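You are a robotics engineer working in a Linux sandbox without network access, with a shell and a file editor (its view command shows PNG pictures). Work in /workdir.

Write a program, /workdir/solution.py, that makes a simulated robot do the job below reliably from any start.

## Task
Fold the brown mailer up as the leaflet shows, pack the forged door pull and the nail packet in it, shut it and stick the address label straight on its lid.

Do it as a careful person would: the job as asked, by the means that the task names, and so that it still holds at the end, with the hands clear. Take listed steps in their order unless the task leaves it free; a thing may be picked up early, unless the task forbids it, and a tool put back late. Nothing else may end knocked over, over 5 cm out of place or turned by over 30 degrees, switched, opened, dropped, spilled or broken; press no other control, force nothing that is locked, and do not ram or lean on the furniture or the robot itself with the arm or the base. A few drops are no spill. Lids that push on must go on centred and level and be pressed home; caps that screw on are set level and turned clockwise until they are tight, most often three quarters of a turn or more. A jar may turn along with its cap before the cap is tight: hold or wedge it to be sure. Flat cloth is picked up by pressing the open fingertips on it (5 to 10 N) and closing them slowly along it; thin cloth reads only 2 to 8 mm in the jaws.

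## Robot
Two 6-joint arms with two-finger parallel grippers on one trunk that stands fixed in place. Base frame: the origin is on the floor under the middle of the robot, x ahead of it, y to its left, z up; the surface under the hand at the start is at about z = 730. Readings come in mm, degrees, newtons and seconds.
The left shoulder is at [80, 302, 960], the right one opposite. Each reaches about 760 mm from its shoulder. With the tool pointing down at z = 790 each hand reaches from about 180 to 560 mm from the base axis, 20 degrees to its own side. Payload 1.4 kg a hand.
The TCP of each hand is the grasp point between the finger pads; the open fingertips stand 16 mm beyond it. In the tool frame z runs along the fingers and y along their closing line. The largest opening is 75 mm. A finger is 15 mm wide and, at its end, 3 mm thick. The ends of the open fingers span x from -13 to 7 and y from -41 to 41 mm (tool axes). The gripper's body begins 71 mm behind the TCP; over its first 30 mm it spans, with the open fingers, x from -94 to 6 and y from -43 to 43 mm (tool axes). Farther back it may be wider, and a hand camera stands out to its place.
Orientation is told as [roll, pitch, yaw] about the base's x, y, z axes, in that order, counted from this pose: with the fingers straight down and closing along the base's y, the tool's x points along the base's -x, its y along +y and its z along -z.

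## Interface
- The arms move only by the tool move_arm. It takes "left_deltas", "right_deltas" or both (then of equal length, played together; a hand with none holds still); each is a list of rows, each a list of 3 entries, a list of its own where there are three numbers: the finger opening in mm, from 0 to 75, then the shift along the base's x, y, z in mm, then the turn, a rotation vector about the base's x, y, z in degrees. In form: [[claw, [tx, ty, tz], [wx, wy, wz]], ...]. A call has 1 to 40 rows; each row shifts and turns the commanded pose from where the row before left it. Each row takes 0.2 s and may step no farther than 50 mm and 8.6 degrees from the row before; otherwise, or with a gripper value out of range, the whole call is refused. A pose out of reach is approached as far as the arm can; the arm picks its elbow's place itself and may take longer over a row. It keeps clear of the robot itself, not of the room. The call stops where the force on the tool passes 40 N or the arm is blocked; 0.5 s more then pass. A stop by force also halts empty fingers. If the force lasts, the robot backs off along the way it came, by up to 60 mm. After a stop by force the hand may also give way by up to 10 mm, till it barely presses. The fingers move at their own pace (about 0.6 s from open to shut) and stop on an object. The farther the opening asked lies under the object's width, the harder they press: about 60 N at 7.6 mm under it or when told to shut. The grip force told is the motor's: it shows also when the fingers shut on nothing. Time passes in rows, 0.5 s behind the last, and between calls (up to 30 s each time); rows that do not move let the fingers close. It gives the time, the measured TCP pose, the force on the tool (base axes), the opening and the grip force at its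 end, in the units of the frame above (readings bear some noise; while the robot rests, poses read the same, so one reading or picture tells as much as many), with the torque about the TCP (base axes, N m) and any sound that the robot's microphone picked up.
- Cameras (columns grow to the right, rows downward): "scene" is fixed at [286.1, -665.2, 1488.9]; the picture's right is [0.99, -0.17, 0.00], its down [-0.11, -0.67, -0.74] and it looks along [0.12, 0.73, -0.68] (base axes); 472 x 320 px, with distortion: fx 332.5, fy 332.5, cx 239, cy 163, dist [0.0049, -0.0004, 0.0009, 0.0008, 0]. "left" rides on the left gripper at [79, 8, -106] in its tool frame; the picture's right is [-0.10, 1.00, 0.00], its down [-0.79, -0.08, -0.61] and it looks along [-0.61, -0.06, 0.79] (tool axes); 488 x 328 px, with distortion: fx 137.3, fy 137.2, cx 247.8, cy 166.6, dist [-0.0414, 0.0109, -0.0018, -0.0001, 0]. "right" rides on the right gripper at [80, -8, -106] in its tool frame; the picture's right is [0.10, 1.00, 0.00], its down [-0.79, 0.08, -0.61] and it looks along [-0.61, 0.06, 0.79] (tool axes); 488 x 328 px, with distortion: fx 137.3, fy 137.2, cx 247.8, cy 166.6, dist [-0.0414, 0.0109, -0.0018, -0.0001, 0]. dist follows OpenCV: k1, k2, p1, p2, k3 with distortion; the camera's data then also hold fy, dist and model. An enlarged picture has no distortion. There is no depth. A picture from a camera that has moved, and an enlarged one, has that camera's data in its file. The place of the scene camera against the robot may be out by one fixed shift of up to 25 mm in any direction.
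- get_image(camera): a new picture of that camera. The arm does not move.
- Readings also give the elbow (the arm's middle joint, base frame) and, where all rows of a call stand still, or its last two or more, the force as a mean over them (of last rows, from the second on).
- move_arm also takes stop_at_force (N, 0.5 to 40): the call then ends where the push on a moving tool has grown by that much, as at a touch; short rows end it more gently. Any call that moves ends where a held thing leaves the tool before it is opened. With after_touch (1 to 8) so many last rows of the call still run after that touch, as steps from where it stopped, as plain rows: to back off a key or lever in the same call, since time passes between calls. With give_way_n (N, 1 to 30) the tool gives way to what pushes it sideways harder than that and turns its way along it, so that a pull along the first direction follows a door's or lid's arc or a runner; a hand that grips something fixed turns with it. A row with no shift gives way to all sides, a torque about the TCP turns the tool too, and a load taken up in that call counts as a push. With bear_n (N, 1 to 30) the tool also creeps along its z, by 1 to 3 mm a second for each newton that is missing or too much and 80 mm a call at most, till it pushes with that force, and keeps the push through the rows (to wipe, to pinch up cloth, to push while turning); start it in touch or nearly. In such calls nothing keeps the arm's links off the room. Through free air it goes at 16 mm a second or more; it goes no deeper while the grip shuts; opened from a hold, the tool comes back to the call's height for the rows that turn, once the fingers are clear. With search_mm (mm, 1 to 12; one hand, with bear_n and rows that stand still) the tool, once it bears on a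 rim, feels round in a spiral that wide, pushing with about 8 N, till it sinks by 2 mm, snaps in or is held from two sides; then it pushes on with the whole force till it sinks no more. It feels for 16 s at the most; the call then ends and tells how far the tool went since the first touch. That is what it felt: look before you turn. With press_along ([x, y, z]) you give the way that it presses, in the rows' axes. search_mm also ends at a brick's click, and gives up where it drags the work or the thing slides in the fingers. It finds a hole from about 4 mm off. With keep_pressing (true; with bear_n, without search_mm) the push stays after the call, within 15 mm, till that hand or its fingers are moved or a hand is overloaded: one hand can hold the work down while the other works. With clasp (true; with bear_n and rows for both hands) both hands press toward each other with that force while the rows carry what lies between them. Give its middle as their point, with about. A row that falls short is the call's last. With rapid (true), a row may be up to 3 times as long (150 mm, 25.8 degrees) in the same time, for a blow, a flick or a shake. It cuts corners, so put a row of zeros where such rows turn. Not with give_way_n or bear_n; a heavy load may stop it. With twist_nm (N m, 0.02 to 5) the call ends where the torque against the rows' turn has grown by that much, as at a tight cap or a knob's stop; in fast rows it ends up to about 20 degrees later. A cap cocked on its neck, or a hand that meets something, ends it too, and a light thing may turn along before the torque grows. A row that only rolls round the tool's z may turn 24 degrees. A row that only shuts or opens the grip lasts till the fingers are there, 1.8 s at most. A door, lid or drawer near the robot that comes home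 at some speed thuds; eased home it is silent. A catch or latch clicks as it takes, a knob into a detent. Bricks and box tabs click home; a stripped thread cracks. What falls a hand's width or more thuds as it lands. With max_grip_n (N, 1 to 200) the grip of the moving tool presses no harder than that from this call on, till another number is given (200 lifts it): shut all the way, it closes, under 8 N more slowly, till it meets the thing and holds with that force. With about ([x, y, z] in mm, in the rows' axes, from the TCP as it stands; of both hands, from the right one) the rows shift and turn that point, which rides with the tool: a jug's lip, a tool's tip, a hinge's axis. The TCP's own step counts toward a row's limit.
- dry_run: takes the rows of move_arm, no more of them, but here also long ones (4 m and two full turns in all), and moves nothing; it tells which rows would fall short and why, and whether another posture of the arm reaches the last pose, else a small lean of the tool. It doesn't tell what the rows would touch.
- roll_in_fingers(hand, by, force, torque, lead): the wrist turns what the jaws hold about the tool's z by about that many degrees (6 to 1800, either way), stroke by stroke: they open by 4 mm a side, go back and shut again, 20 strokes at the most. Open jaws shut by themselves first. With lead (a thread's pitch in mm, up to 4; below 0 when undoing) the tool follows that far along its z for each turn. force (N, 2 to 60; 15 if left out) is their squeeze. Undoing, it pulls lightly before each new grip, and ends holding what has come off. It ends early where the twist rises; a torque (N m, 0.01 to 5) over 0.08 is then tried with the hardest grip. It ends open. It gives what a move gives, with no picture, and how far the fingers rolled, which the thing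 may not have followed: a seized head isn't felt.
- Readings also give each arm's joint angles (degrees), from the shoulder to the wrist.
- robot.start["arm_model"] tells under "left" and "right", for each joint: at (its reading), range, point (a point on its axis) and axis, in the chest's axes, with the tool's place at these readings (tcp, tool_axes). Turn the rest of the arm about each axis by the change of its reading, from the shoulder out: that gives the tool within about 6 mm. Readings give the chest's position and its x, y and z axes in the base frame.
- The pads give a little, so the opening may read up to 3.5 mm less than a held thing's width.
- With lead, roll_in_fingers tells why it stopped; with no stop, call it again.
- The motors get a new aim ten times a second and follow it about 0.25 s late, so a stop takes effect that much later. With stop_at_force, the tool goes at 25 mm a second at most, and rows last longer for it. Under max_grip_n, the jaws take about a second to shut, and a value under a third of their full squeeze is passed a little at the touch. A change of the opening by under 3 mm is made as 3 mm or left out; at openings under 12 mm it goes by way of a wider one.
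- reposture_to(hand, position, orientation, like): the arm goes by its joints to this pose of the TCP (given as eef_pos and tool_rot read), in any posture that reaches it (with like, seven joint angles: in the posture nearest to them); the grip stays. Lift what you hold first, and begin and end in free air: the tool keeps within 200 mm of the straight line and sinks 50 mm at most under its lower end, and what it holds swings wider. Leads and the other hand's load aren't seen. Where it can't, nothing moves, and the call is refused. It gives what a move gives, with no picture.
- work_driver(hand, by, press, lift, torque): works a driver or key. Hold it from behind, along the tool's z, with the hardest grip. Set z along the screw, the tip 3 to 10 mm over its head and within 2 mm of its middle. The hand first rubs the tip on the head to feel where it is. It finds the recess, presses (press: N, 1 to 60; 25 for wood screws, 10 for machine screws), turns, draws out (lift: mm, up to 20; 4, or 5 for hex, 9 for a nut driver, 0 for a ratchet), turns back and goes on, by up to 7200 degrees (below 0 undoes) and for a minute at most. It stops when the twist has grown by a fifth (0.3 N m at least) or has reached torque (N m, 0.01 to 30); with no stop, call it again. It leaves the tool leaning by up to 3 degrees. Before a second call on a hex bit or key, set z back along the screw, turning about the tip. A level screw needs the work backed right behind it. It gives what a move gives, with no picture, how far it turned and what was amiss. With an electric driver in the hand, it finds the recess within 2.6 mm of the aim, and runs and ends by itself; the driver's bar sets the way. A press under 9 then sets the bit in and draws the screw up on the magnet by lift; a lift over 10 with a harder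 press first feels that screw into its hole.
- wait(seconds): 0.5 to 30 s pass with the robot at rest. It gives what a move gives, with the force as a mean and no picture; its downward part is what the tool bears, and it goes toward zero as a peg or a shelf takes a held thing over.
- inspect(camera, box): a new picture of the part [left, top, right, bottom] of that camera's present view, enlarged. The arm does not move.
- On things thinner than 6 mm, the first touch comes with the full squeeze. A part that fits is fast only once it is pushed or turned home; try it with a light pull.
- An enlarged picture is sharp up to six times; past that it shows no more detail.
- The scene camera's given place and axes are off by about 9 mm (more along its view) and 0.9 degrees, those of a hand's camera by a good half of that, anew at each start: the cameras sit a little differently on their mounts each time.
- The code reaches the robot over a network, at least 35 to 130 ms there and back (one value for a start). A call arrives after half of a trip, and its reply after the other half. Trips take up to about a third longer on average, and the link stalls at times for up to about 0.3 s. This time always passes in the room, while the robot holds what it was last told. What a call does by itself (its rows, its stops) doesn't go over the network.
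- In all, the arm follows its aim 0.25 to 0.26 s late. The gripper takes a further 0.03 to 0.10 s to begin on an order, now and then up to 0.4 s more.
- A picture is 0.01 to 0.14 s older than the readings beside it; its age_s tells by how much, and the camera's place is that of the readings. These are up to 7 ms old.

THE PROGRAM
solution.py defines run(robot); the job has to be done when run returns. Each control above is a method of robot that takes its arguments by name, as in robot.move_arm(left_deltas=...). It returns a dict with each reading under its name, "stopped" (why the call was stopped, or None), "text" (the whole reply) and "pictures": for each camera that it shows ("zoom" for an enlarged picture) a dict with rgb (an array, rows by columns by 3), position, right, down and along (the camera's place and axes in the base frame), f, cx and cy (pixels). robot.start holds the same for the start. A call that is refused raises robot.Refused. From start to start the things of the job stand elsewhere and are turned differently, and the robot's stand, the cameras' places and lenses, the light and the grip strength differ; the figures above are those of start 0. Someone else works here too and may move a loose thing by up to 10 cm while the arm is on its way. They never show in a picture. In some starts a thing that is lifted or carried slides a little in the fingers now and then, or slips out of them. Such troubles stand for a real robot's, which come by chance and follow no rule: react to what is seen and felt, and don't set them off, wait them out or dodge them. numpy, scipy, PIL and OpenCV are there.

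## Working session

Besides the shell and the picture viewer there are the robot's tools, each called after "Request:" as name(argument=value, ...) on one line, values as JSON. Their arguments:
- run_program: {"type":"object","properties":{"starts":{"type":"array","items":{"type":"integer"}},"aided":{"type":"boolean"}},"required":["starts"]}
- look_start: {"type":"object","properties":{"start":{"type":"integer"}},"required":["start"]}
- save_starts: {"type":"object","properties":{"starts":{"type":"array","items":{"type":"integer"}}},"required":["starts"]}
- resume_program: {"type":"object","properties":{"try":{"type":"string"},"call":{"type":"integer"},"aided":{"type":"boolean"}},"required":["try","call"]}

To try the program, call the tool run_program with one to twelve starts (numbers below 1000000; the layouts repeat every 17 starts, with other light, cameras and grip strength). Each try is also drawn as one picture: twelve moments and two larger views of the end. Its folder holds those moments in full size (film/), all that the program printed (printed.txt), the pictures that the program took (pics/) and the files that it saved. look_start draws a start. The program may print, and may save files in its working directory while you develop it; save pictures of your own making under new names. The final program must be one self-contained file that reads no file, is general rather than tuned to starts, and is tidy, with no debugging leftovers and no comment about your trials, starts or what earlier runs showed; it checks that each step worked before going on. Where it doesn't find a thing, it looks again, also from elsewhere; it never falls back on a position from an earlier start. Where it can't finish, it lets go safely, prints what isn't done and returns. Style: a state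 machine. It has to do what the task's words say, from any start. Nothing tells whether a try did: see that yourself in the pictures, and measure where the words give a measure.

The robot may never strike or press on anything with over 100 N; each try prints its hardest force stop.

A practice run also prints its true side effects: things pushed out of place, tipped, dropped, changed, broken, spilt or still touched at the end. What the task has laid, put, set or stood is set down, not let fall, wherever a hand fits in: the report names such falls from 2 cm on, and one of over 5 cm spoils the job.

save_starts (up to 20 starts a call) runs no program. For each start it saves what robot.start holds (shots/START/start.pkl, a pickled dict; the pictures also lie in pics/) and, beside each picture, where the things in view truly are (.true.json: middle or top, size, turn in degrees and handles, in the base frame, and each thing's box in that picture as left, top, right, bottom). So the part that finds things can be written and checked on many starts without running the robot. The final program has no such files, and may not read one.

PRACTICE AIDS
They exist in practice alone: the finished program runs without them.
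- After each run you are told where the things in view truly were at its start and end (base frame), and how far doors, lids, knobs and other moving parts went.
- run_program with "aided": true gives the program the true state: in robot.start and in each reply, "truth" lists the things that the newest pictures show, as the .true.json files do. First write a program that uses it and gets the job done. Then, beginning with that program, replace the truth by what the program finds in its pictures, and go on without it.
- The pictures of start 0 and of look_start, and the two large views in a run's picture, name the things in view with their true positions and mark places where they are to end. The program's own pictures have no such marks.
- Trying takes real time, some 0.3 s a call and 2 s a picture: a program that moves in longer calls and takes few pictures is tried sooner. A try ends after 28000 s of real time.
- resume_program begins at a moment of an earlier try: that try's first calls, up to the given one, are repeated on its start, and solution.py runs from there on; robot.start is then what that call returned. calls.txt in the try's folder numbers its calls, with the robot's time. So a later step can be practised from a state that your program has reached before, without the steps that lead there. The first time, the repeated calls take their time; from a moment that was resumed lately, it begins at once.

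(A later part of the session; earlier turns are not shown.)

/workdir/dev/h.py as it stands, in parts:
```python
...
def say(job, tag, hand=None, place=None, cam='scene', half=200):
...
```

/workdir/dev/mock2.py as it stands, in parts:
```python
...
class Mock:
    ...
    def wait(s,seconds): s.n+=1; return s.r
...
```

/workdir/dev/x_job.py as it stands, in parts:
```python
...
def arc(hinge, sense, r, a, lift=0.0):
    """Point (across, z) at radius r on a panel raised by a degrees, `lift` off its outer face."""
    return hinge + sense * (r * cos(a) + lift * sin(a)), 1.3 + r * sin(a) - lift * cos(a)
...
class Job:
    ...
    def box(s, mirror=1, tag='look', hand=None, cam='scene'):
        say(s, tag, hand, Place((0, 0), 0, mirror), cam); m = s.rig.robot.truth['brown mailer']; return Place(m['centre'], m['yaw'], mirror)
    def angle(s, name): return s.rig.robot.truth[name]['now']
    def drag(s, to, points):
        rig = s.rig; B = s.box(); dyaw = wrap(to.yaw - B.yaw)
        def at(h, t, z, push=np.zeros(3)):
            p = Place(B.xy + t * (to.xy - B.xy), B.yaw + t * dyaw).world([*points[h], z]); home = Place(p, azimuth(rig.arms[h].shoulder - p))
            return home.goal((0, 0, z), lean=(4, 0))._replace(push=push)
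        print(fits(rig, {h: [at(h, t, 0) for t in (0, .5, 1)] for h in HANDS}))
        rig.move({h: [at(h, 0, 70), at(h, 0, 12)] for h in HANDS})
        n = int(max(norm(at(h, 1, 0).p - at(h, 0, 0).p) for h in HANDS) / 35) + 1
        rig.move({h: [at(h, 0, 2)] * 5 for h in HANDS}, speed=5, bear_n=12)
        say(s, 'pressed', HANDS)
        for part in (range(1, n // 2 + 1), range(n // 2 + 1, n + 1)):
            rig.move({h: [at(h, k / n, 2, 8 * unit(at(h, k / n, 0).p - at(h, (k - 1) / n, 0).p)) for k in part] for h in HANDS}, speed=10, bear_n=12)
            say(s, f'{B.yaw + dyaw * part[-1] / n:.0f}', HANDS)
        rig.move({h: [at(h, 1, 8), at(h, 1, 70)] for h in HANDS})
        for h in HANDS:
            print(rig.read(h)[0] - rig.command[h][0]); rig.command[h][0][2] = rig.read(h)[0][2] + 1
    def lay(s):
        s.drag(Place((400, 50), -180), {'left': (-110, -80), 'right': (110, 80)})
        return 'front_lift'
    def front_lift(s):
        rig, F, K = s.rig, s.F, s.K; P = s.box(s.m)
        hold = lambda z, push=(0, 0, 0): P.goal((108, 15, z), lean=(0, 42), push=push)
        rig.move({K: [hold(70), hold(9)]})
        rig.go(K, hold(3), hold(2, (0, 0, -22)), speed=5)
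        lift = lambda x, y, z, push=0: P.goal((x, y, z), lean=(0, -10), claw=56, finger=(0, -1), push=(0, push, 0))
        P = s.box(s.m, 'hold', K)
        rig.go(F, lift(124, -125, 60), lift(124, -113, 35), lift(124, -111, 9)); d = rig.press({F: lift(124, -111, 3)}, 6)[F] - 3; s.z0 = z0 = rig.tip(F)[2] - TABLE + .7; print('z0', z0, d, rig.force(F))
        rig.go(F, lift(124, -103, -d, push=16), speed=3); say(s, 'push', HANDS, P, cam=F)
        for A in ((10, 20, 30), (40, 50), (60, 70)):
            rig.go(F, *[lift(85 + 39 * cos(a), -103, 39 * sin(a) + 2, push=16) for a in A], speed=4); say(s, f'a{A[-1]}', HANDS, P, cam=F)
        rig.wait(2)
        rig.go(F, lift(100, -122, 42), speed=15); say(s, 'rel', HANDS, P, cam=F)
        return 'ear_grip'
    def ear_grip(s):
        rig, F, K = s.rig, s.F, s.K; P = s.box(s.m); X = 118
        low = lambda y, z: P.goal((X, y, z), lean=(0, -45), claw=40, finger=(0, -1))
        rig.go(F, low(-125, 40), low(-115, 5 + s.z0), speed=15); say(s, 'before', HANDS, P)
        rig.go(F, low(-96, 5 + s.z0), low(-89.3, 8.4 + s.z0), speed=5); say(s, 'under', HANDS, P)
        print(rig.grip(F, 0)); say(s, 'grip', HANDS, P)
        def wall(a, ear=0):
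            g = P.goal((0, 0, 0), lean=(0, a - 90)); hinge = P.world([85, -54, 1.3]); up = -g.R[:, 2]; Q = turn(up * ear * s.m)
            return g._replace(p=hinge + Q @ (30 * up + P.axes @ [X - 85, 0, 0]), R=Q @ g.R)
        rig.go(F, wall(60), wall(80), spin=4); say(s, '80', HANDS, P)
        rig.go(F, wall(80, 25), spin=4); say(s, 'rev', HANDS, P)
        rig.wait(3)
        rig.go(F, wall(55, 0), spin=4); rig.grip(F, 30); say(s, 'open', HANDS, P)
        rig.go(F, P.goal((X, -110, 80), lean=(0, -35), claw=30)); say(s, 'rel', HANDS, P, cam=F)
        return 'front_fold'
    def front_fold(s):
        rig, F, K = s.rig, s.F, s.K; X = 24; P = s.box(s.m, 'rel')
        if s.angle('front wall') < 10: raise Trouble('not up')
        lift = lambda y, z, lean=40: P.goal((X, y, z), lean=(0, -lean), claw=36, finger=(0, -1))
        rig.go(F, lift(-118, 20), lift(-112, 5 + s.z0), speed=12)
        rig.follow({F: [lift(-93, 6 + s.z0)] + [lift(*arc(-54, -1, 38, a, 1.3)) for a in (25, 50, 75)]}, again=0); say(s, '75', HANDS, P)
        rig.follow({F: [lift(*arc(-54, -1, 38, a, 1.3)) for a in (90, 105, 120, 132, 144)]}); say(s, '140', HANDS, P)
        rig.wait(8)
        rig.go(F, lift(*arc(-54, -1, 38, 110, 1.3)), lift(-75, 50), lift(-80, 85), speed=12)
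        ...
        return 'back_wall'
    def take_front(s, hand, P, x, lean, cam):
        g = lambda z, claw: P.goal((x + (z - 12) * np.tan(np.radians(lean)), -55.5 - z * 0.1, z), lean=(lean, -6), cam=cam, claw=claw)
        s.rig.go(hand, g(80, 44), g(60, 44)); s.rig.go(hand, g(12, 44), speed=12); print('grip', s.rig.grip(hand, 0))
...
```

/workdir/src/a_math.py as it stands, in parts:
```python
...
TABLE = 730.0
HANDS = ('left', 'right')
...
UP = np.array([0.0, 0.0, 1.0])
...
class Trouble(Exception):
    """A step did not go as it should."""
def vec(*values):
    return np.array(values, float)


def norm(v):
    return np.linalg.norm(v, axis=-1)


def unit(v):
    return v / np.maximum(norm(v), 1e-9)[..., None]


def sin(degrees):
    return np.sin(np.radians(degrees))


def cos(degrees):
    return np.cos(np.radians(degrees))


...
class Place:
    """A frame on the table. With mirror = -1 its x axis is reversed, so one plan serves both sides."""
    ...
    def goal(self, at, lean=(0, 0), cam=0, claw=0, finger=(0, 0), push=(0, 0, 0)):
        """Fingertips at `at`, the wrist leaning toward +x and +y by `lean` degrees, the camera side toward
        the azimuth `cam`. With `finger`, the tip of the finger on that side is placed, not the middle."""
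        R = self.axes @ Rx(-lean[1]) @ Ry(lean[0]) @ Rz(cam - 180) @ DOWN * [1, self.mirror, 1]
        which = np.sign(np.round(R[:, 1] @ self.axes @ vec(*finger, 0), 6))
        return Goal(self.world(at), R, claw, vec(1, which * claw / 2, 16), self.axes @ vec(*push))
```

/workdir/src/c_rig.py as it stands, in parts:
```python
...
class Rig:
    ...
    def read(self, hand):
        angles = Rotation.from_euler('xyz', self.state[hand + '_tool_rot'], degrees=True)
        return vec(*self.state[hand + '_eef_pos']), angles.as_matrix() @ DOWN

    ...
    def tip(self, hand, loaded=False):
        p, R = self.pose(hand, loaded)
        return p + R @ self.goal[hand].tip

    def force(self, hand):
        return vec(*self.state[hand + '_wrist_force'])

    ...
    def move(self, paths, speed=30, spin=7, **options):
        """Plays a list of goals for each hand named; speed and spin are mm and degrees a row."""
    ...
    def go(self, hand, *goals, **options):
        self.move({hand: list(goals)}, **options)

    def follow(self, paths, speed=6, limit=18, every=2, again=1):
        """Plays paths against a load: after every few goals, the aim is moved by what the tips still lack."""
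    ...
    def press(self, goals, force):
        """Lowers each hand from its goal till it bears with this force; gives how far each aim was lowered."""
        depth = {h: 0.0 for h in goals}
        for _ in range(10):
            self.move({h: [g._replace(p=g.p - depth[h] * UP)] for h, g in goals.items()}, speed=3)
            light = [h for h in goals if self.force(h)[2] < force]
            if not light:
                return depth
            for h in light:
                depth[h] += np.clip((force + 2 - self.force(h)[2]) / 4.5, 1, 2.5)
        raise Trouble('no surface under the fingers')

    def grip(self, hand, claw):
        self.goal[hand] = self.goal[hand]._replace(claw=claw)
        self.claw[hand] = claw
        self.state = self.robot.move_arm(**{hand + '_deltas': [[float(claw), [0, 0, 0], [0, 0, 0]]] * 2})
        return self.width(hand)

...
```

Request:
run_program(starts=[9], aided=true)

```text
start 9: the program ran to its end; ended at 42 s after 37 calls; force stops 0; side effects: pc box right side is still touched; picture: runs/032_start9/film.png
truly, at the start (base frame, mm): brown mailer middle [415.0, 78.0, 731.0], turned -111.0 degrees; forged door pull middle [519.0, 365.0, 744.0], turned 118.0 degrees; brown mailer inside top [419.0, 77.0, 733.0], turned -111.0 degrees; nail packet middle [407.0, 354.0, 739.0], turned 157.0 degrees; address label middle [586.0, -218.0, 805.0], turned -87.0 degrees; brown mailer left front ear middle [381.0, 207.0, 731.0], turned to -0.0 degrees (shut 90.0, open 0.0); brown mailer right front ear middle [303.0, 5.0, 731.0], turned to -0.0 degrees (shut 90.0, open 0.0); brown mailer left inner wall middle [477.0, 238.0, 731.0], turned to 0.0 degrees (shut 90.0, open 0.0); brown mailer right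 inner wall middle [353.0, -82.0, 731.0], turned to 0.0 degrees (shut 90.0, open 0.0); brown mailer left wall top middle [466.0, 211.0, 731.0], turned to 0.0 degrees (shut 90.0, open 0.0); brown mailer right wall top middle [363.0, -55.0, 731.0], turned to 0.0 degrees (shut 90.0, open 0.0); brown mailer left outer wall middle [456.0, 184.0, 731.0], turned to -0.0 degrees (shut 90.0, open 0.0); brown mailer right outer wall middle [374.0, -28.0, 731.0], turned to -0.0 degrees (shut 90.0, open 0.0); brown mailer front wall middle [341.0, 107.0, 731.0], turned to 0.0 degrees (shut 90.0, open 0.0); brown mailer right back ear middle [449.0, -51.0, 731.0], turned to 0.0 degrees (shut 90.0, open 0.0); brown mailer left back ear middle [527.0, 151.0, 731.0], turned to 0.0 degrees (shut 90.0, open 0.0)
truly, at the end (base frame, mm): brown mailer middle [404.0, 49.0, 732.0], turned -171.0 degrees; forged door pull middle [519.0, 365.0, 744.0], turned 118.0 degrees; brown mailer inside top [405.0, 45.0, 733.0], turned -171.0 degrees; nail packet middle [407.0, 354.0, 739.0], turned 157.0 degrees; address label middle [586.0, -218.0, 805.0], turned -87.0 degrees; brown mailer right outer wall middle [291.0, 31.0, 731.0], turned to -0.0 degrees (shut 90.0, open 0.0); brown mailer right wall top middle [263.0, 26.0, 731.0], turned to 0.0 degrees (shut 90.0, open 0.0); brown mailer right back ear middle [309.0, -45.0, 732.0], turned to 0.0 degrees (shut 90.0, open 0.0); brown mailer right inner wall middle [235.0, 22.0, 731.0], turned to -0.0 degrees (shut 90.0, open 0.0); brown mailer right front ear middle [285.0, 109.0, 736.0], turned to 10.9 degrees (shut 90.0, open 0.0); brown mailer back wall middle [417.0, -30.0, 732.0], turned to 0.0 degrees (shut 90.0, open 0.0); brown mailer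 right lid wing middle [335.0, -123.0, 732.0], turned to 0.1 degrees (shut 90.0, open 0.0); brown mailer front wall middle [391.0, 127.0, 732.0], turned to 0.0 degrees (shut 90.0, open 0.0); brown mailer lid middle [429.0, -107.0, 732.0], turned to -0.0 degrees (shut 90.0, open 0.0); brown mailer left back ear middle [523.0, -11.0, 732.0], turned to 0.2 degrees (shut 90.0, open 0.0); brown mailer left outer wall middle [517.0, 67.0, 732.0], turned to 0.1 degrees (shut 90.0, open 0.0)
truly, parts that move: brown mailer left front ear turns from 90 (shut) to 0 (open) degrees: -0 at the start, -0.1 to -0 on the way, 0 at the end; brown mailer right front ear turns from 90 (shut) to 0 (open) degrees: -0 at the start, -0 to 10.9 on the way, 10.9 at the end; brown mailer left inner wall turns from 90 (shut) to 0 (open) degrees: 0 at the start, 0 to 0 on the way, -0 at the end; brown mailer right inner wall turns from 90 (shut) to 0 (open) degrees: 0 at the start, 0 to 0 on the way, -0 at the end; brown mailer left wall top turns from 90 (shut) to 0 (open) degrees: 0 at the start, 0 to 0 on the way, -0 at the end; brown mailer right wall top turns from 90 (shut) to 0 (open) degrees: 0 at the start, 0 to 0 on the way, 0 at the end; brown mailer left outer wall turns from 90 (shut) to 0 (open) degrees: -0 at the start, -0 to 0.1 on the way, 0.1 at the end; brown mailer right outer wall turns from 90 (shut) to 0 (open) degrees: -0 at the start, -0 to 0.1 on the way, -0 at the end
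== lay @0
#1 0s look |  [415, 78, 731] -111 
(np.float64(19.177053174644158), np.float64(93.09115534326682), np.float64(209.81617425300462))
#4 5s pressed l[-109.8  -81.4   -0.7][-110  -76    2] F[ 0  3 14] g0.0 r[111.9  78.8  -0.1][106  84   5] F[-4  4 15] g0.0 |  [415, 78, 731] -111 
#6 7s -139 l[-113.5  -70.8   -0.2][-111  -76   -1] F[ 4 -9  9] g0.0 r[116.8  70.1  -0.9][108  74   4] F[-6  6 14] g0.0 |  [418, 69, 731] -133 
#8 10s -180 l[-121.   -61.3   -1.2][-117  -65    0] F[ 8 -9 11] g0.0 r[119.8  59.9   1.7][117  60   4] F[-4  5 11] g0.0 |  [404, 48, 731] -171 
[  3.7   0.3 -17.5]
[ 2.8  1.1 -7.8]
== front_lift @9
#10 12s look |  [404, 48, 732] -171 
#13 17s hold r[110.9  17.5   0.5][108  15   5] F[ 1  5 21] g0.0 |  [404, 49, 732] -171 
z0 -0.3367748276838711 5.866666666666667 [-2.   2.7  8.5]
#25 31s push l[119.4 -93.1  -0.4][124 -99  -2] F[  3 -11   5] g56.5 r[111.1  17.2   0.6][107  14   6] F[-2  5 20] g0.0 |  [404, 49, 732] -171 
#27 34s a30 l[112.6 -78.8  26.8][113 -80  26] F[-1  0 -3] g56.0 r[111.   17.1   0.6][108  15   5] F[-1  5 20] g0.0 | rfe11 [404, 49, 732] -171 
#29 35s a50 l[ 99.5 -67.2  38.2][100 -68  38] F[ 0  1 -4] g56.0 r[111.   17.1   0.6][107  15   5] F[-1  6 20] g0.0 | rfe11 [404, 49, 732] -171 
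#31 36s a70 l[ 87.6 -66.3  46.8][ 90 -68  46] F[ 3 -2  0] g56.0 r[111.   17.1   0.6][107  14   5] F[-2  5 19] g0.0 | rfe11 [404, 49, 732] -171 
#34 40s rel l[  98.6 -119.5   45.3][  96 -118   46] F[-4  3 -2] g56.0 r[111.   17.    0.6][107  14   5] F[-1  6 20] g0.0 | rfe11 [404, 49, 732] -171 
== ear_grip @34
#35 40s look | rfe11 [404, 49, 732] -171 
TROUBLE #36 left hand out of reach, approached as far as the arm can row 6 (row 6: the arm would meet the robot's body; short by 6.0 mm and 0.0 degrees) line [465, 319, 359, 263, 260]
#37 42s end l[ 117.5 -126.9   36.6][ 117 -126   37] F[0 0 4] g40.0 r[111.1  17.    0.6][107  14   5] F[-1  5 20] g0.0 | rfe11 [404, 49, 732] -171
```

```bash
cd /workdir
python3 - <<'E'
s=open('dev/x_job.py').read()
a=s.index("    def front_lift"); b=s.index("    def take_front")
s=s[:a]+'''    def front_lift(s):
        rig, F, K = s.rig, s.F, s.K; P = s.box(s.m)
        hold = lambda z, push=(0, 0, 0): P.goal((0, 5, z), lean=(0, -25), push=push)
        lift = lambda y, z, push=(0, 0, 0): P.goal((0, y, z), lean=(0, 10), claw=36, finger=(0, 1), push=push)
        rig.move({F: [hold(70), hold(9)], K: [lift(264, 70), lift(262, 9)]})
        rig.go(F, hold(3), hold(2, (0, 0, -20)), speed=5)
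        d = rig.press({K: lift(260, 3)}, 6)[K] - 3; s.z0 = z0 = rig.tip(K)[2] - TABLE + .7; print('z0', z0, d, rig.force(K))
        rig.go(K, lift(253, -d, (0, -12, 0)), speed=4); say(s, 'push', HANDS, P)
        def chain(u):
            a = np.cumsum([u, .73 * u, .2 * u]); L = vec(51, 104.5, 43.8)
            return lift(54 + L @ cos(a), 1.3 + L @ sin(a), (0, -11 * cos(a[2]), -11 * sin(a[2])))
        for U in ((3, 6, 9), (12, 16, 20), (24, 28), (32, 35)):
            rig.go(K, *[chain(u) for u in U], speed=8); say(s, f'u{U[-1]}', HANDS, P)
        rig.go(K, lift(190, 200), lift(240, 200), speed=20); say(s, 'rel', HANDS, P)
        return 'front_under'
    def front_under(s):
        rig, F, K = s.rig, s.F, s.K; P = s.box(s.m)
        tilt = lambda z, push=(0, 0, 0): P.goal((0, 170, z), lean=(0, 10), push=push)
        under = lambda y, z, lean=50: P.goal((24, y, z), lean=(0, -lean))
        rig.move({F: [P.goal((0, 0, 40), lean=(0, -25)), under(-130, 90), under(-130, 30)], K: [tilt(130), tilt(100), tilt(90)]})
        rig.go(K, tilt(3), tilt(3, (0, 0, -8)), speed=12); say(s, 'tilt', HANDS, P)
        rig.go(F, under(-115, 7), under(-78, 7), speed=10); say(s, 'under', HANDS, P)
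        hold = lambda z, push=(0, 0, 0): P.goal((24, 15, z), lean=(0, 40), push=push)
        rig.go(K, tilt(50), hold(60), speed=20); say(s, 'free', HANDS, P)
        rig.go(K, hold(3), hold(2, (0, 0, -25)), speed=8); say(s, 'hold', HANDS, P)
        return 'front_fold'
    def front_fold(s):
        rig, F, K = s.rig, s.F, s.K; X = 24; P = s.box(s.m, 'rel')
        if s.angle('front wall') < 10: raise Trouble('not up')
        lift = lambda y, z, lean=45: P.goal((X, y, z), lean=(0, -lean))
        rig.follow({F: [lift(*arc(-54, -1, 36, a, 4)) for a in (45, 60, 75)]}, again=0); say(s, '75', HANDS, P)
        rig.follow({F: [lift(*arc(-54, -1, 38, a, 4)) for a in (90, 105, 120, 132, 144)]}); say(s, '140', HANDS, P)
        rig.wait(8)
        rig.go(F, lift(*arc(-54, -1, 38, 110, 4)), lift(-75, 50), lift(-80, 85), speed=12)
        rig.go(K, P.goal((X, 20, 20), lean=(0, 40)), P.goal((X, 120, 170), lean=(0, 40)))
        return 'back_wall'
'''+s[b:]
open('dev/x_job.py','w').write(s)
E
STOP=back_wall ./b 032_start9 9; python3 dev/mock2.py
```

```text
 []
mock 47 calls 55 s
```

Request:
resume_program(try="032_start9", call=9, aided=true)

```text
start 9: the program ran to its end; ended at 25 s after 14 calls; force stops 0; side effects: pc box is still touched; picture: runs/033_start9/film.png
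truly, at the start (base frame, mm): brown mailer middle [415.0, 78.0, 731.0], turned -111.0 degrees; forged door pull middle [519.0, 365.0, 744.0], turned 118.0 degrees; brown mailer inside top [419.0, 77.0, 733.0], turned -111.0 degrees; nail packet middle [407.0, 354.0, 739.0], turned 157.0 degrees; address label middle [586.0, -218.0, 805.0], turned -87.0 degrees; brown mailer left front ear middle [381.0, 207.0, 731.0], turned to -0.0 degrees (shut 90.0, open 0.0); brown mailer right front ear middle [303.0, 5.0, 731.0], turned to -0.0 degrees (shut 90.0, open 0.0); brown mailer left inner wall middle [477.0, 238.0, 731.0], turned to 0.0 degrees (shut 90.0, open 0.0); brown mailer right inner wall middle [353.0, -82.0, 731.0], turned to 0.0 degrees (shut 90.0, open 0.0); brown mailer left wall top middle [466.0, 211.0, 731.0], turned to 0.0 degrees (shut 90.0, open 0.0); brown mailer right wall top middle [363.0, -55.0, 731.0], turned to 0.0 degrees (shut 90.0, open 0.0); brown mailer left outer wall middle [456.0, 184.0, 731.0], turned to -0.0 degrees (shut 90.0, open 0.0); brown mailer right outer wall middle [374.0, -28.0, 731.0], turned to -0.0 degrees (shut 90.0, open 0.0); brown mailer front wall middle [341.0, 107.0, 731.0], turned to 0.0 degrees (shut 90.0, open 0.0); brown mailer right back ear middle [449.0, -51.0, 731.0], turned to 0.0 degrees (shut 90.0, open 0.0); brown mailer left back ear middle [527.0, 151.0, 731.0], turned to 0.0 degrees (shut 90.0, open 0.0)
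truly, at the end (base frame, mm): brown mailer middle [404.0, 48.0, 731.0], turned -171.0 degrees; forged door pull middle [519.0, 365.0, 744.0], turned 118.0 degrees; brown mailer inside top [405.0, 44.0, 733.0], turned -171.0 degrees; nail packet middle [407.0, 354.0, 739.0], turned 157.0 degrees; address label middle [586.0, -218.0, 805.0], turned -87.0 degrees; brown mailer tuck flap middle [441.0, -181.0, 732.0], turned to 0.0 degrees (shut 90.0, open 0.0); brown mailer front wall middle [392.0, 126.0, 731.0], turned to 0.0 degrees (shut 90.0, open 0.0); brown mailer back wall middle [417.0, -30.0, 732.0], turned to 0.0 degrees (shut 90.0, open 0.0); brown mailer lid middle [429.0, -107.0, 732.0], turned to 0.0 degrees (shut 90.0, open 0.0); brown mailer left outer wall middle [517.0, 66.0, 732.0], turned to 0.1 degrees (shut 90.0, open 0.0); brown mailer right outer wall middle [292.0, 30.0, 732.0], turned to 0.0 degrees (shut 90.0, open 0.0); brown mailer left front ear middle [499.0, 143.0, 732.0], turned to 0.0 degrees (shut 90.0, open 0.0); brown mailer right front ear middle [285.0, 108.0, 732.0], turned to 0.4 degrees (shut 90.0, open 0.0); brown mailer right lid wing middle [335.0, -124.0, 732.0], turned to 0.1 degrees (shut 90.0, open 0.0); brown mailer left lid wing middle [524.0, -93.0, 732.0], turned to 0.1 degrees (shut 90.0, open 0.0); brown mailer left back ear middle [524.0, -12.0, 732.0], turned to 0.3 degrees (shut 90.0, open 0.0)
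truly, parts that move: brown mailer left front ear turns from 90 (shut) to 0 (open) degrees: -0 at the start, -0.1 to -0 on the way, 0 at the end; brown mailer right front ear turns from 90 (shut) to 0 (open) degrees: -0 at the start, -0 to 0.4 on the way, 0.4 at the end; brown mailer left inner wall turns from 90 (shut) to 0 (open) degrees: 0 at the start, 0 to 0 on the way, -0 at the end; brown mailer right inner wall turns from 90 (shut) to 0 (open) degrees: 0 at the start, 0 to 0 on the way, -0 at the end; brown mailer left wall top turns from 90 (shut) to 0 (open) degrees: 0 at the start, 0 to 0 on the way, -0 at the end; brown mailer right wall top turns from 90 (shut) to 0 (open) degrees: 0 at the start, 0 to 0 on the way, -0 at the end; brown mailer left outer wall turns from 90 (shut) to 0 (open) degrees: -0 at the start, -0 to 0.1 on the way, 0.1 at the end; brown mailer right outer wall turns from 90 (shut) to 0 (open) degrees: -0 at the start, -0 to 0.1 on the way, 0 at the end
== front_lift @9
#10 12s look |  [404, 48, 732] -171 
TROUBLE #22 no surface under the fingers line [461, 319, 348, 286]
#23 25s end l[ 2.8 -0.2 -0.4][-1  3  4] F[-1 -3 18] g0.0 r[ -0.2 262.   -2.1][  1 262  -1] F[2 1 5] g36.0 |  [404, 48, 731] -171
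```

```bash
cd /workdir; python3 - <<'E'
s=open('dev/x_job.py').read()
a=s.index("        n = int(max(norm(at(h, 1, 0)"); b=s.index("    def lay(s)")
s=s[:a]+'''        n = int(max(norm(at(h, 1, 0).p - at(h, 0, 0).p) for h in HANDS) / 35) + 2
        rig.move({h: [at(h, 0, 2, -18 * UP)] for h in HANDS}, speed=4)
        say(s, 'pressed', HANDS)
        rig.move({h: [at(h, k / n, 2, -18 * UP + 10 * unit(at(h, k / n, 0).p - at(h, (k - 1) / n, 0).p)) for k in range(1, n + 2)] for h in HANDS}, speed=10)
        say(s, 'end', HANDS)
        rig.move({h: [at(h, 1 + 1 / n, 8), at(h, 1 + 1 / n, 70)] for h in HANDS})
'''+s[b:]
s=s.replace("Place((400, 50), -180)","Place((385, 50), -180)")
open('dev/x_job.py','w').write(s)
s=open('src/c_rig.py').read()
s=s.replace("np.clip((force + 2 - self.force(h)[2]) / 4.5, 1, 2.5)","np.clip((force + 4 - self.force(h)[2]) / 4, 1.5, 2.5)")
open('src/c_rig.py','w').write(s)
E
STOP=back_wall ./b; python3 dev/mock2.py
```

```text
 ['(np.float64(28.961506508982357), np.float64(93.56825385702257), np.float64(197.23065020359184))']
mock 45 calls 57 sMOCK 9 [48] {'gap': (-4, ''), 'room right': (-131, array([ 27.,  82.,  14.,  91.,  82., -39.]))}
MOCK 11 [50] {'room right': (-126, array([ 27.,  87.,  14.,  86.,  82., -39.]))}
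MOCK 12 [51] {'room right': (-125, array([ 27.,  87.,  14.,  86.,  82., -39.]))}
MOCK 14 [56] {'room right': (-122, array([ 28.,  87.,  14.,  90.,  78., -36.]))}
MOCK 16 [56] {'room right': (-121, array([ 29.,  83.,  14.,  93.,  78., -36.]))}
MOCK 18 [56] {'room right': (-115, array([ 30.,  79.,  14.,  97.,  79., -35.]))}
MOCK 20 [56] {'room right': (-108, array([ 32.,  76.,  14.,  99.,  79., -33.]))}
MOCK 22 [57] {'room right': (-142, array([ 28.,  71.,  14., 101.,  82., -38.]))}
MOCK 25 [63] {'room right': (-129, array([ 29.,  73.,  14., 100.,  82., -37.])), 'room left': (-5, array([ 47.,  24., 177., -69., 110., 108.])), 'body left': (-89, '')}
MOCK 26 [64] {'room right': (-98, array([ 32.,  81.,  14.,  92.,  81., -34.]))}
MOCK 28 [65] {'room left': (-4, array([ 45.,  49., 171., -89., 109., 106.])), 'body left': (-85, '')}
MOCK 30 [67] {'room right': (-95, array([ 32.,  83.,  14.,  89.,  81., -34.]))}
MOCK 32 [68] {'room right': (-67, array([ 36.,  87.,  14., 104.,  57., -37.]))}
MOCK 35 [74] {'body left': (-42, '')}
MOCK 36 [74] {'body left': (-22, '')}
MOCK 38 [75] {'body left': (-14, '')}
MOCK 44 [77] {'body left': (-25, '')}
MOCK 45 [78] {'room right': (-125, array([ 28.,  78.,  14., 118.,  60., -45.]))}
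```

Request:
run_program(starts=[9], aided=true)

```text
start 9: the program ran to its end; ended at 71 s after 51 calls; force stops 0; side effects: none; picture: runs/034_start9/film.png
truly, at the start (base frame, mm): brown mailer middle [415.0, 78.0, 731.0], turned -111.0 degrees; forged door pull middle [519.0, 365.0, 744.0], turned 118.0 degrees; brown mailer inside top [419.0, 77.0, 733.0], turned -111.0 degrees; nail packet middle [407.0, 354.0, 739.0], turned 157.0 degrees; address label middle [586.0, -218.0, 805.0], turned -87.0 degrees; brown mailer left front ear middle [381.0, 207.0, 731.0], turned to -0.0 degrees (shut 90.0, open 0.0); brown mailer right front ear middle [303.0, 5.0, 731.0], turned to -0.0 degrees (shut 90.0, open 0.0); brown mailer left inner wall middle [477.0, 238.0, 731.0], turned to 0.0 degrees (shut 90.0, open 0.0); brown mailer right inner wall middle [353.0, -82.0, 731.0], turned to 0.0 degrees (shut 90.0, open 0.0); brown mailer left wall top middle [466.0, 211.0, 731.0], turned to 0.0 degrees (shut 90.0, open 0.0); brown mailer right wall top middle [363.0, -55.0, 731.0], turned to 0.0 degrees (shut 90.0, open 0.0); brown mailer left outer wall middle [456.0, 184.0, 731.0], turned to -0.0 degrees (shut 90.0, open 0.0); brown mailer right outer wall middle [374.0, -28.0, 731.0], turned to -0.0 degrees (shut 90.0, open 0.0); brown mailer front wall middle [341.0, 107.0, 731.0], turned to 0.0 degrees (shut 90.0, open 0.0); brown mailer right back ear middle [449.0, -51.0, 731.0], turned to 0.0 degrees (shut 90.0, open 0.0); brown mailer left back ear middle [527.0, 151.0, 731.0], turned to 0.0 degrees (shut 90.0, open 0.0)
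truly, at the end (base frame, mm): brown mailer middle [383.0, 29.0, 732.0], turned -179.0 degrees; forged door pull middle [519.0, 365.0, 744.0], turned 118.0 degrees; brown mailer inside top [383.0, 25.0, 733.0], turned -179.0 degrees; nail packet middle [407.0, 354.0, 739.0], turned 157.0 degrees; address label middle [586.0, -218.0, 805.0], turned -87.0 degrees; brown mailer front wall middle [382.0, 88.0, 756.0], turned to 80.6 degrees (shut 90.0, open 0.0); brown mailer right front ear middle [274.0, 87.0, 755.0], turned to -1.1 degrees (shut 90.0, open 0.0); brown mailer left front ear middle [490.0, 89.0, 755.0], turned to -1.1 degrees (shut 90.0, open 0.0); brown mailer right outer wall middle [269.0, 28.0, 732.0], turned to 0.1 degrees (shut 90.0, open 0.0); brown mailer lid middle [384.0, -128.0, 739.0], turned to 7.8 degrees (shut 90.0, open 0.0); brown mailer right wall top middle [240.0, 28.0, 732.0], turned to -0.0 degrees (shut 90.0, open 0.0); brown mailer back wall middle [384.0, -50.0, 731.0], turned to 0.0 degrees (shut 90.0, open 0.0); brown mailer left outer wall middle [497.0, 31.0, 732.0], turned to 0.0 degrees (shut 90.0, open 0.0); brown mailer right lid wing middle [289.0, -130.0, 739.0], turned to 0.2 degrees (shut 90.0, open 0.0); brown mailer tuck flap middle [385.0, -201.0, 749.0], turned to 0.6 degrees (shut 90.0, open 0.0); brown mailer right inner wall middle [212.0, 28.0, 732.0], turned to -0.0 degrees (shut 90.0, open 0.0)
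truly, parts that move: brown mailer left front ear turns from 90 (shut) to 0 (open) degrees: -0 at the start, -4 to 0.5 on the way, -1.1 at the end; brown mailer right front ear turns from 90 (shut) to 0 (open) degrees: -0 at the start, -4 to 0.5 on the way, -1.1 at the end; brown mailer left inner wall turns from 90 (shut) to 0 (open) degrees: 0 at the start, 0 to 0 on the way, -0 at the end; brown mailer right inner wall turns from 90 (shut) to 0 (open) degrees: 0 at the start, 0 to 0 on the way, -0 at the end; brown mailer left wall top turns from 90 (shut) to 0 (open) degrees: 0 at the start, 0 to 0 on the way, -0 at the end; brown mailer right wall top turns from 90 (shut) to 0 (open) degrees: 0 at the start, 0 to 0 on the way, -0 at the end; brown mailer left outer wall turns from 90 (shut) to 0 (open) degrees: -0 at the start, -0 to 0.6 on the way, 0 at the end; brown mailer right outer wall turns from 90 (shut) to 0 (open) degrees: -0 at the start, -4.9 to 0.5 on the way, 0.1 at the end
== lay @0
#1 0s look |  [415, 78, 731] -111 
(np.float64(28.961506508982357), np.float64(93.56825385702257), np.float64(197.23065020359184))
#4 5s pressed l[-110.1  -84.6   -0.7][-110  -84    1] F[ 1 -2 15] g0.0 r[115.2  77.3  -0.6][115  77   3] F[ 3 -4 16] g0.0 |  [415, 78, 731] -111 
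#6 11s end l[-117.5  -63.8   -1.4][-115  -67    1] F[ 6 -9 14] g0.0 r[122.9  56.4   1.1][122  59   3] F[-3  8 15] g0.0 | row-5 rbe-4 [382, 38, 732] -177 1
== front_lift @7
#8 12s look |  [382, 37, 732] -179 
z0 -2.114904965955975 8.075 [-2.  -1.5 11.8]
#19 25s push l[ 2.   1.6 -0.6][-3  5  5] F[-2 -5 23] g0.0 r[  2.9 258.4  -2.7][  4 262  -2] F[ 3 12 14] g36.8 |  [382, 37, 731] -179 
#21 28s u9 l[ 2.2  1.6 -0.5][-3  5  5] F[-2 -5 23] g0.0 r[  2.2 245.3  46.3][  3 247  46] F[-1  6 -3] g36.5 | bw7 l8 [382, 37, 731] -179 
#23 30s u20 l[ 2.2  1.7 -0.5][-4  5  5] F[-2 -5 23] g0.0 r[  2.5 220.6 100.4][  3 222  99] F[ 0  5 -3] g36.2 | bw13 tf5 l23 [382, 37, 731] -179 
#25 32s u28 l[ 2.2  1.7 -0.5][-4  5  5] F[-2 -5 23] g0.0 r[ -2.5 184.4 132.3][ -3 185 132] F[-1  1 -2] g36.0 | tf5 l7 [382, 37, 731] -179 
#27 34s u35 l[ 2.2  1.7 -0.5][-3  5  5] F[-1 -5 23] g0.0 r[ -1.4 156.3 157.3][  2 158 156] F[ 6  4 -1] g36.0 | tf5 l7 [382, 37, 731] -179 
#29 35s rel l[ 2.2  1.8 -0.5][-3  5  5] F[-2 -6 24] g0.0 r[ -0.2 237.  199. ][ -4 236 200] F[-7 -1  1] g36.0 | tf5 l7 [382, 37, 731] -179 
== front_under @29
#30 35s look | tf5 l7 [382, 37, 731] -179 
#33 41s tilt l[  20.9 -130.4   30. ][  20 -130   31] F[ 0 -1  3] g0.0 r[  3.1 171.5   0.6][  4 172   1] F[2 1 5] g0.0 | l7 [381, 37, 744] -179 7
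#35 43s under l[ 25.5 -85.8   3.3][ 25 -86   3] F[-1 -6  2] g0.0 r[  4.4 169.6   0.7][  6 170   1] F[3 2 7] g0.0 | l7 [382, 34, 745] -179 7
#37 46s free l[ 24.5 -86.6   3.9][ 25 -87   4] F[ 1 -2  1] g0.0 r[28.1 11.6 58.9][29 11 59] F[2 0 2] g0.0 | l8 [383, 30, 745] -179 7
#39 49s hold l[ 25.5 -86.6   0.3][ 26 -87   0] F[ 0 -2  0] g0.0 r[28.4 10.2 -1.2][23  6  6] F[-2  6 25] g0.0 | fw22 l8 [383, 32, 731] -180 
== front_fold @39
#40 49s rel | fw22 l8 [383, 32, 731] -180 
#43 53s 75 l[ 25.1 -70.   30.5][ 24 -72  29] F[ -5  -3 -10] g0.0 r[28.5 11.1 -1. ][24  7  6] F[ 0  6 25] g0.0 | fw60 l8 [383, 33, 731] -180 
#48 58s 140 l[ 24.8 -23.5  27.9][ 28 -25  27] F[ 4 -8  6] g0.0 r[28.4 11.  -1. ][24  7  6] F[ 0  6 25] g0.0 | fw136 l8 [383, 33, 731] -180 
== back_wall @51
```

```bash
cd /workdir
STOP=turn_box ./b 034_start9 51; python3 dev/mock2.py
```

```text
 []
mock 74 calls 98 s
```

Request:
resume_program(try="034_start9", call=51, aided=true)

```text
start 9: the program ran to its end; ended at 107 s after 23 calls; force stops 0; side effects: pc box front is still touched; picture: runs/035_start9/film.png
truly, at the start (base frame, mm): brown mailer middle [415.0, 78.0, 731.0], turned -111.0 degrees; forged door pull middle [519.0, 365.0, 744.0], turned 118.0 degrees; brown mailer inside top [419.0, 77.0, 733.0], turned -111.0 degrees; nail packet middle [407.0, 354.0, 739.0], turned 157.0 degrees; address label middle [586.0, -218.0, 805.0], turned -87.0 degrees; brown mailer left front ear middle [381.0, 207.0, 731.0], turned to -0.0 degrees (shut 90.0, open 0.0); brown mailer right front ear middle [303.0, 5.0, 731.0], turned to -0.0 degrees (shut 90.0, open 0.0); brown mailer left inner wall middle [477.0, 238.0, 731.0], turned to 0.0 degrees (shut 90.0, open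 0.0); brown mailer right inner wall middle [353.0, -82.0, 731.0], turned to 0.0 degrees (shut 90.0, open 0.0); brown mailer left wall top middle [466.0, 211.0, 731.0], turned to 0.0 degrees (shut 90.0, open 0.0); brown mailer right wall top middle [363.0, -55.0, 731.0], turned to 0.0 degrees (shut 90.0, open 0.0); brown mailer left outer wall middle [456.0, 184.0, 731.0], turned to -0.0 degrees (shut 90.0, open 0.0); brown mailer right outer wall middle [374.0, -28.0, 731.0], turned to -0.0 degrees (shut 90.0, open 0.0); brown mailer front wall middle [341.0, 107.0, 731.0], turned to 0.0 degrees (shut 90.0, open 0.0); brown mailer right back ear middle [449.0, -51.0, 731.0], turned to 0.0 degrees (shut 90.0, open 0.0); brown mailer left back ear middle [527.0, 151.0, 731.0], turned to 0.0 degrees (shut 90.0, open 0.0)
truly, at the end (base frame, mm): brown mailer middle [385.0, 30.0, 732.0], turned 180.0 degrees; forged door pull middle [519.0, 365.0, 744.0], turned 118.0 degrees; brown mailer inside top [385.0, 26.0, 733.0], turned 180.0 degrees; nail packet middle [407.0, 354.0, 739.0], turned 157.0 degrees; address label middle [586.0, -218.0, 805.0], turned -87.0 degrees; brown mailer front wall middle [385.0, 86.0, 757.0], turned to 85.0 degrees (shut 90.0, open 0.0); brown mailer left front ear middle [493.0, 86.0, 756.0], turned to -1.1 degrees (shut 90.0, open 0.0); brown mailer right front ear middle [277.0, 87.0, 756.0], turned to -1.1 degrees (shut 90.0, open 0.0); brown mailer left outer wall middle [499.0, 29.0, 732.0], turned to 0.5 degrees (shut 90.0, open 0.0); brown mailer right outer wall middle [271.0, 30.0, 732.0], turned to 0.3 degrees (shut 90.0, open 0.0); brown mailer back wall middle [384.0, -50.0, 732.0], turned to -0.1 degrees (shut 90.0, open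 0.0); brown mailer left wall top middle [528.0, 29.0, 732.0], turned to -0.0 degrees (shut 90.0, open 0.0); brown mailer right wall top middle [242.0, 31.0, 732.0], turned to -0.0 degrees (shut 90.0, open 0.0); brown mailer left back ear middle [493.0, -49.0, 732.0], turned to 0.4 degrees (shut 90.0, open 0.0); brown mailer right back ear middle [276.0, -48.0, 732.0], turned to 0.3 degrees (shut 90.0, open 0.0); brown mailer left inner wall middle [556.0, 29.0, 732.0], turned to -0.0 degrees (shut 90.0, open 0.0)
truly, parts that move: brown mailer left front ear turns from 90 (shut) to 0 (open) degrees: -0 at the start, -4 to 0.5 on the way, -1.1 at the end; brown mailer right front ear turns from 90 (shut) to 0 (open) degrees: -0 at the start, -4 to 0.5 on the way, -1.1 at the end; brown mailer left inner wall turns from 90 (shut) to 0 (open) degrees: 0 at the start, 0 to 0 on the way, -0 at the end; brown mailer right inner wall turns from 90 (shut) to 0 (open) degrees: 0 at the start, 0 to 0 on the way, -0 at the end; brown mailer left wall top turns from 90 (shut) to 0 (open) degrees: 0 at the start, 0 to 0 on the way, -0 at the end; brown mailer right wall top turns from 90 (shut) to 0 (open) degrees: 0 at the start, 0 to 0 on the way, -0 at the end; brown mailer left outer wall turns from 90 (shut) to 0 (open) degrees: -0 at the start, -0 to 0.6 on the way, 0.5 at the end; brown mailer right outer wall turns from 90 (shut) to 0 (open) degrees: -0 at the start, -4.9 to 0.5 on the way, 0.3 at the end
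== back_wall @51
#52 71s free | fw81 l8 [383, 29, 732] -179 
grip 2.0
#56 76s grip l[  0.8 -53.7  14.2][  5 -56  13] F[ 6 -3  3] g2.0 | fw84 l8 [383, 31, 732] -180 
#59 80s tilt l[ -0.7 -61.6  10.9][ -2 -61  12] F[-2  0  3] g2.0 | fw51 l8 [383, 32, 732] -180 1
#61 83s under r[  0.4 183.5  96.8][ -1 184  96] F[-2  2 -2] g0.0 | fw51 l8 [383, 32, 732] -180 1
#63 86s lid l[  1.1 -53.   13.9][  3 -54  14] F[ 4 -2  6] g2.0 r[  2.9  83.9 119. ][  6  84 118] F[6 2 2] g0.0 | fw84 l8 [384, 27, 732] 179 
#65 88s down l[  1.3 -53.3  13.9][  3 -54  14] F[ 3 -2  6] g2.0 r[ 2.5 52.1 42.7][ 2 52 44] F[-1  1  3] g0.0 | fw84 l8 [384, 27, 732] 179 
#70 93s 140 l[  0.2 -55.9  13.5][ -6 -51  18] F[-5  4 11] g2.0 r[ 1.2 21.8 26.1][ 4 22 26] F[5 3 4] g0.0 | fw83 l8 [384, 28, 732] -180 
#74 107s done l[  0.5 -52.7  14.5][  5 -55  14] F[ 6 -3  2] g2.0 | fw85 l8 [385, 30, 732] 180 
== turn_box @74
```

```bash
cd /workdir; cat >> dev/x_job.py <<'E'
    def turn_box(s):
        rig, F, K = s.rig, s.F, s.K; P = s.box(s.m, 'start')
        wall = lambda a, z=0, claw=0: P.goal(vec(0, *arc(-54, -1, 11, a)) + [0, 0, z], lean=(0, a - 90), claw=claw)
        for a, z in ((86, 20), (86, 60), (86, 120), (60, 60), (60, 4), (40, 4), (25, 4)):
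            rig.go(F, wall(a, z), speed=15); say(s, f'a{a} z{z}', F, P); print('     ', rig.state[F + '_moment'])
        rig.wait(5); say(s, 'waited', F, P)
        rig.go(F, wall(75)); rig.grip(F, 50); rig.go(F, wall(75, 60, 50)); say(s, 'rel', F, P)
        raise Trouble('x')
E
./b 035_start9 74
```

```text
(no output)
```

Request:
resume_program(try="035_start9", call=74, aided=true)

```text
start 9: the program ran to its end; ended at 127 s after 22 calls; force stops 0; side effects: none; picture: runs/036_start9/film.png
truly, at the start (base frame, mm): brown mailer middle [415.0, 78.0, 731.0], turned -111.0 degrees; forged door pull middle [519.0, 365.0, 744.0], turned 118.0 degrees; brown mailer inside top [419.0, 77.0, 733.0], turned -111.0 degrees; nail packet middle [407.0, 354.0, 739.0], turned 157.0 degrees; address label middle [586.0, -218.0, 805.0], turned -87.0 degrees; brown mailer left front ear middle [381.0, 207.0, 731.0], turned to -0.0 degrees (shut 90.0, open 0.0); brown mailer right front ear middle [303.0, 5.0, 731.0], turned to -0.0 degrees (shut 90.0, open 0.0); brown mailer left inner wall middle [477.0, 238.0, 731.0], turned to 0.0 degrees (shut 90.0, open 0.0); brown mailer right inner wall middle [353.0, -82.0, 731.0], turned to 0.0 degrees (shut 90.0, open 0.0); brown mailer left wall top middle [466.0, 211.0, 731.0], turned to 0.0 degrees (shut 90.0, open 0.0); brown mailer right wall top middle [363.0, -55.0, 731.0], turned to 0.0 degrees (shut 90.0, open 0.0); brown mailer left outer wall middle [456.0, 184.0, 731.0], turned to -0.0 degrees (shut 90.0, open 0.0); brown mailer right outer wall middle [374.0, -28.0, 731.0], turned to -0.0 degrees (shut 90.0, open 0.0); brown mailer front wall middle [341.0, 107.0, 731.0], turned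 to 0.0 degrees (shut 90.0, open 0.0); brown mailer right back ear middle [449.0, -51.0, 731.0], turned to 0.0 degrees (shut 90.0, open 0.0); brown mailer left back ear middle [527.0, 151.0, 731.0], turned to 0.0 degrees (shut 90.0, open 0.0)
truly, at the end (base frame, mm): brown mailer middle [385.0, 28.0, 732.0], turned 179.0 degrees; forged door pull middle [519.0, 365.0, 744.0], turned 118.0 degrees; brown mailer inside top [385.0, 24.0, 733.0], turned 179.0 degrees; nail packet middle [407.0, 354.0, 739.0], turned 157.0 degrees; address label middle [586.0, -218.0, 805.0], turned -87.0 degrees; brown mailer front wall middle [386.0, 89.0, 756.0], turned to 74.2 degrees (shut 90.0, open 0.0); brown mailer left front ear middle [494.0, 88.0, 755.0], turned to -1.0 degrees (shut 90.0, open 0.0); brown mailer right front ear middle [278.0, 90.0, 755.0], turned to -1.0 degrees (shut 90.0, open 0.0); brown mailer left outer wall middle [499.0, 27.0, 732.0], turned to 0.8 degrees (shut 90.0, open 0.0); brown mailer right outer wall middle [271.0, 30.0, 732.0], turned to 0.9 degrees (shut 90.0, open 0.0); brown mailer back wall middle [384.0, -52.0, 732.0], turned to -0.1 degrees (shut 90.0, open 0.0); brown mailer left wall top middle [528.0, 26.0, 732.0], turned to -0.0 degrees (shut 90.0, open 0.0); brown mailer right wall top middle [242.0, 30.0, 732.0], turned to -0.0 degrees (shut 90.0, open 0.0); brown mailer tuck flap middle [382.0, -202.0, 752.0], turned to 0.6 degrees (shut 90.0, open 0.0); brown mailer left back ear middle [493.0, -51.0, 732.0], turned to 0.4 degrees (shut 90.0, open 0.0); brown mailer right back ear middle [276.0, -49.0, 732.0], turned to 0.9 degrees (shut 90.0, open 0.0)
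truly, parts that move: brown mailer left front ear turns from 90 (shut) to 0 (open) degrees: -0 at the start, -1.1 to -0 on the way, -1 at the end; brown mailer right front ear turns from 90 (shut) to 0 (open) degrees: -0 at the start, -1.1 to -0 on the way, -1 at the end; brown mailer left inner wall turns from 90 (shut) to 0 (open) degrees: 0 at the start, 0 to 0 on the way, -0 at the end; brown mailer right inner wall turns from 90 (shut) to 0 (open) degrees: 0 at the start, 0 to 0 on the way, -0 at the end; brown mailer left wall top turns from 90 (shut) to 0 (open) degrees: 0 at the start, 0 to 0 on the way, -0 at the end; brown mailer right wall top turns from 90 (shut) to 0 (open) degrees: 0 at the start, 0 to 0 on the way, -0 at the end; brown mailer left outer wall turns from 90 (shut) to 0 (open) degrees: -0 at the start, -0 to 0.9 on the way, 0.8 at the end; brown mailer right outer wall turns from 90 (shut) to 0 (open) degrees: -0 at the start, -0 to 1 on the way, 0.9 at the end
== turn_box @74
#75 107s start | fw85 l8 [385, 30, 732] 180 
#77 108s a86 z20 l[  0.2 -52.6  29.4][  0 -53  29] F[-1  0 -3] g2.0 | fw81 l8 [386, 31, 741] 180 5
      [-0.11, -0.04, 0.0]
#79 110s a86 z60 l[  0.2 -51.4  69.2][  0 -51  69] F[-2  0 -3] g2.0 | fw72 l8 [386, 33, 772] 180 15
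      [-0.06, -0.01, -0.02]
#81 111s a86 z120 l[ -0.1 -48.5 129.1][ -1 -48 129] F[-2  1 -3] g2.0 | fw60 l8 [388, 36, 822] 180 26
      [-0.02, -0.07, 0.01]
#83 113s a60 z60 l[  0.7 -60.5  70.7][  0 -60  71] F[0 1 3] g2.0 | fw53 l8 [386, 37, 781] -179 10
      [0.17, 0.08, 0.06]
#85 114s a60 z4 l[  0.6 -59.3  16.3][  0 -59  17] F[0 0 2] g2.0 | fw60 l8 [386, 34, 734] -180 1
      [0.09, 0.05, 0.02]
#87 116s a40 z4 l[ -0.4 -62.   10.6][ -1 -62  11] F[0 0 2] g2.0 | fw50 l8 [386, 35, 739] -179 7
      [0.19, 0.06, 0.06]
#89 117s a25 z4 l[ -0.6 -61.1   7.3][ -1 -61   8] F[0 0 3] g2.0 | fw50 l9 [385, 36, 753] -180 23
      [0.19, 0.08, 0.05]
#91 123s waited l[ -1.2 -61.6   7.7][  0 -61   8] F[3 1 1] g2.0 | fw50 l9 [386, 35, 754] -180 23
#95 127s rel l[ -2.1 -58.2  68.6][ -2 -59  68] F[-1  0 -3] g49.9 | fw74 l9 [385, 28, 732] 179 
TROUBLE #95 x line [466, 319, 400]
#96 127s end l[ -2.1 -58.2  68.6][ -2 -59  68] F[-1  0 -3] g49.9 r[ -2.8 254.5 200.3][ -5 254 201] F[-4 -1  0] g0.0 | fw74 l9 [385, 28, 732] 179
```

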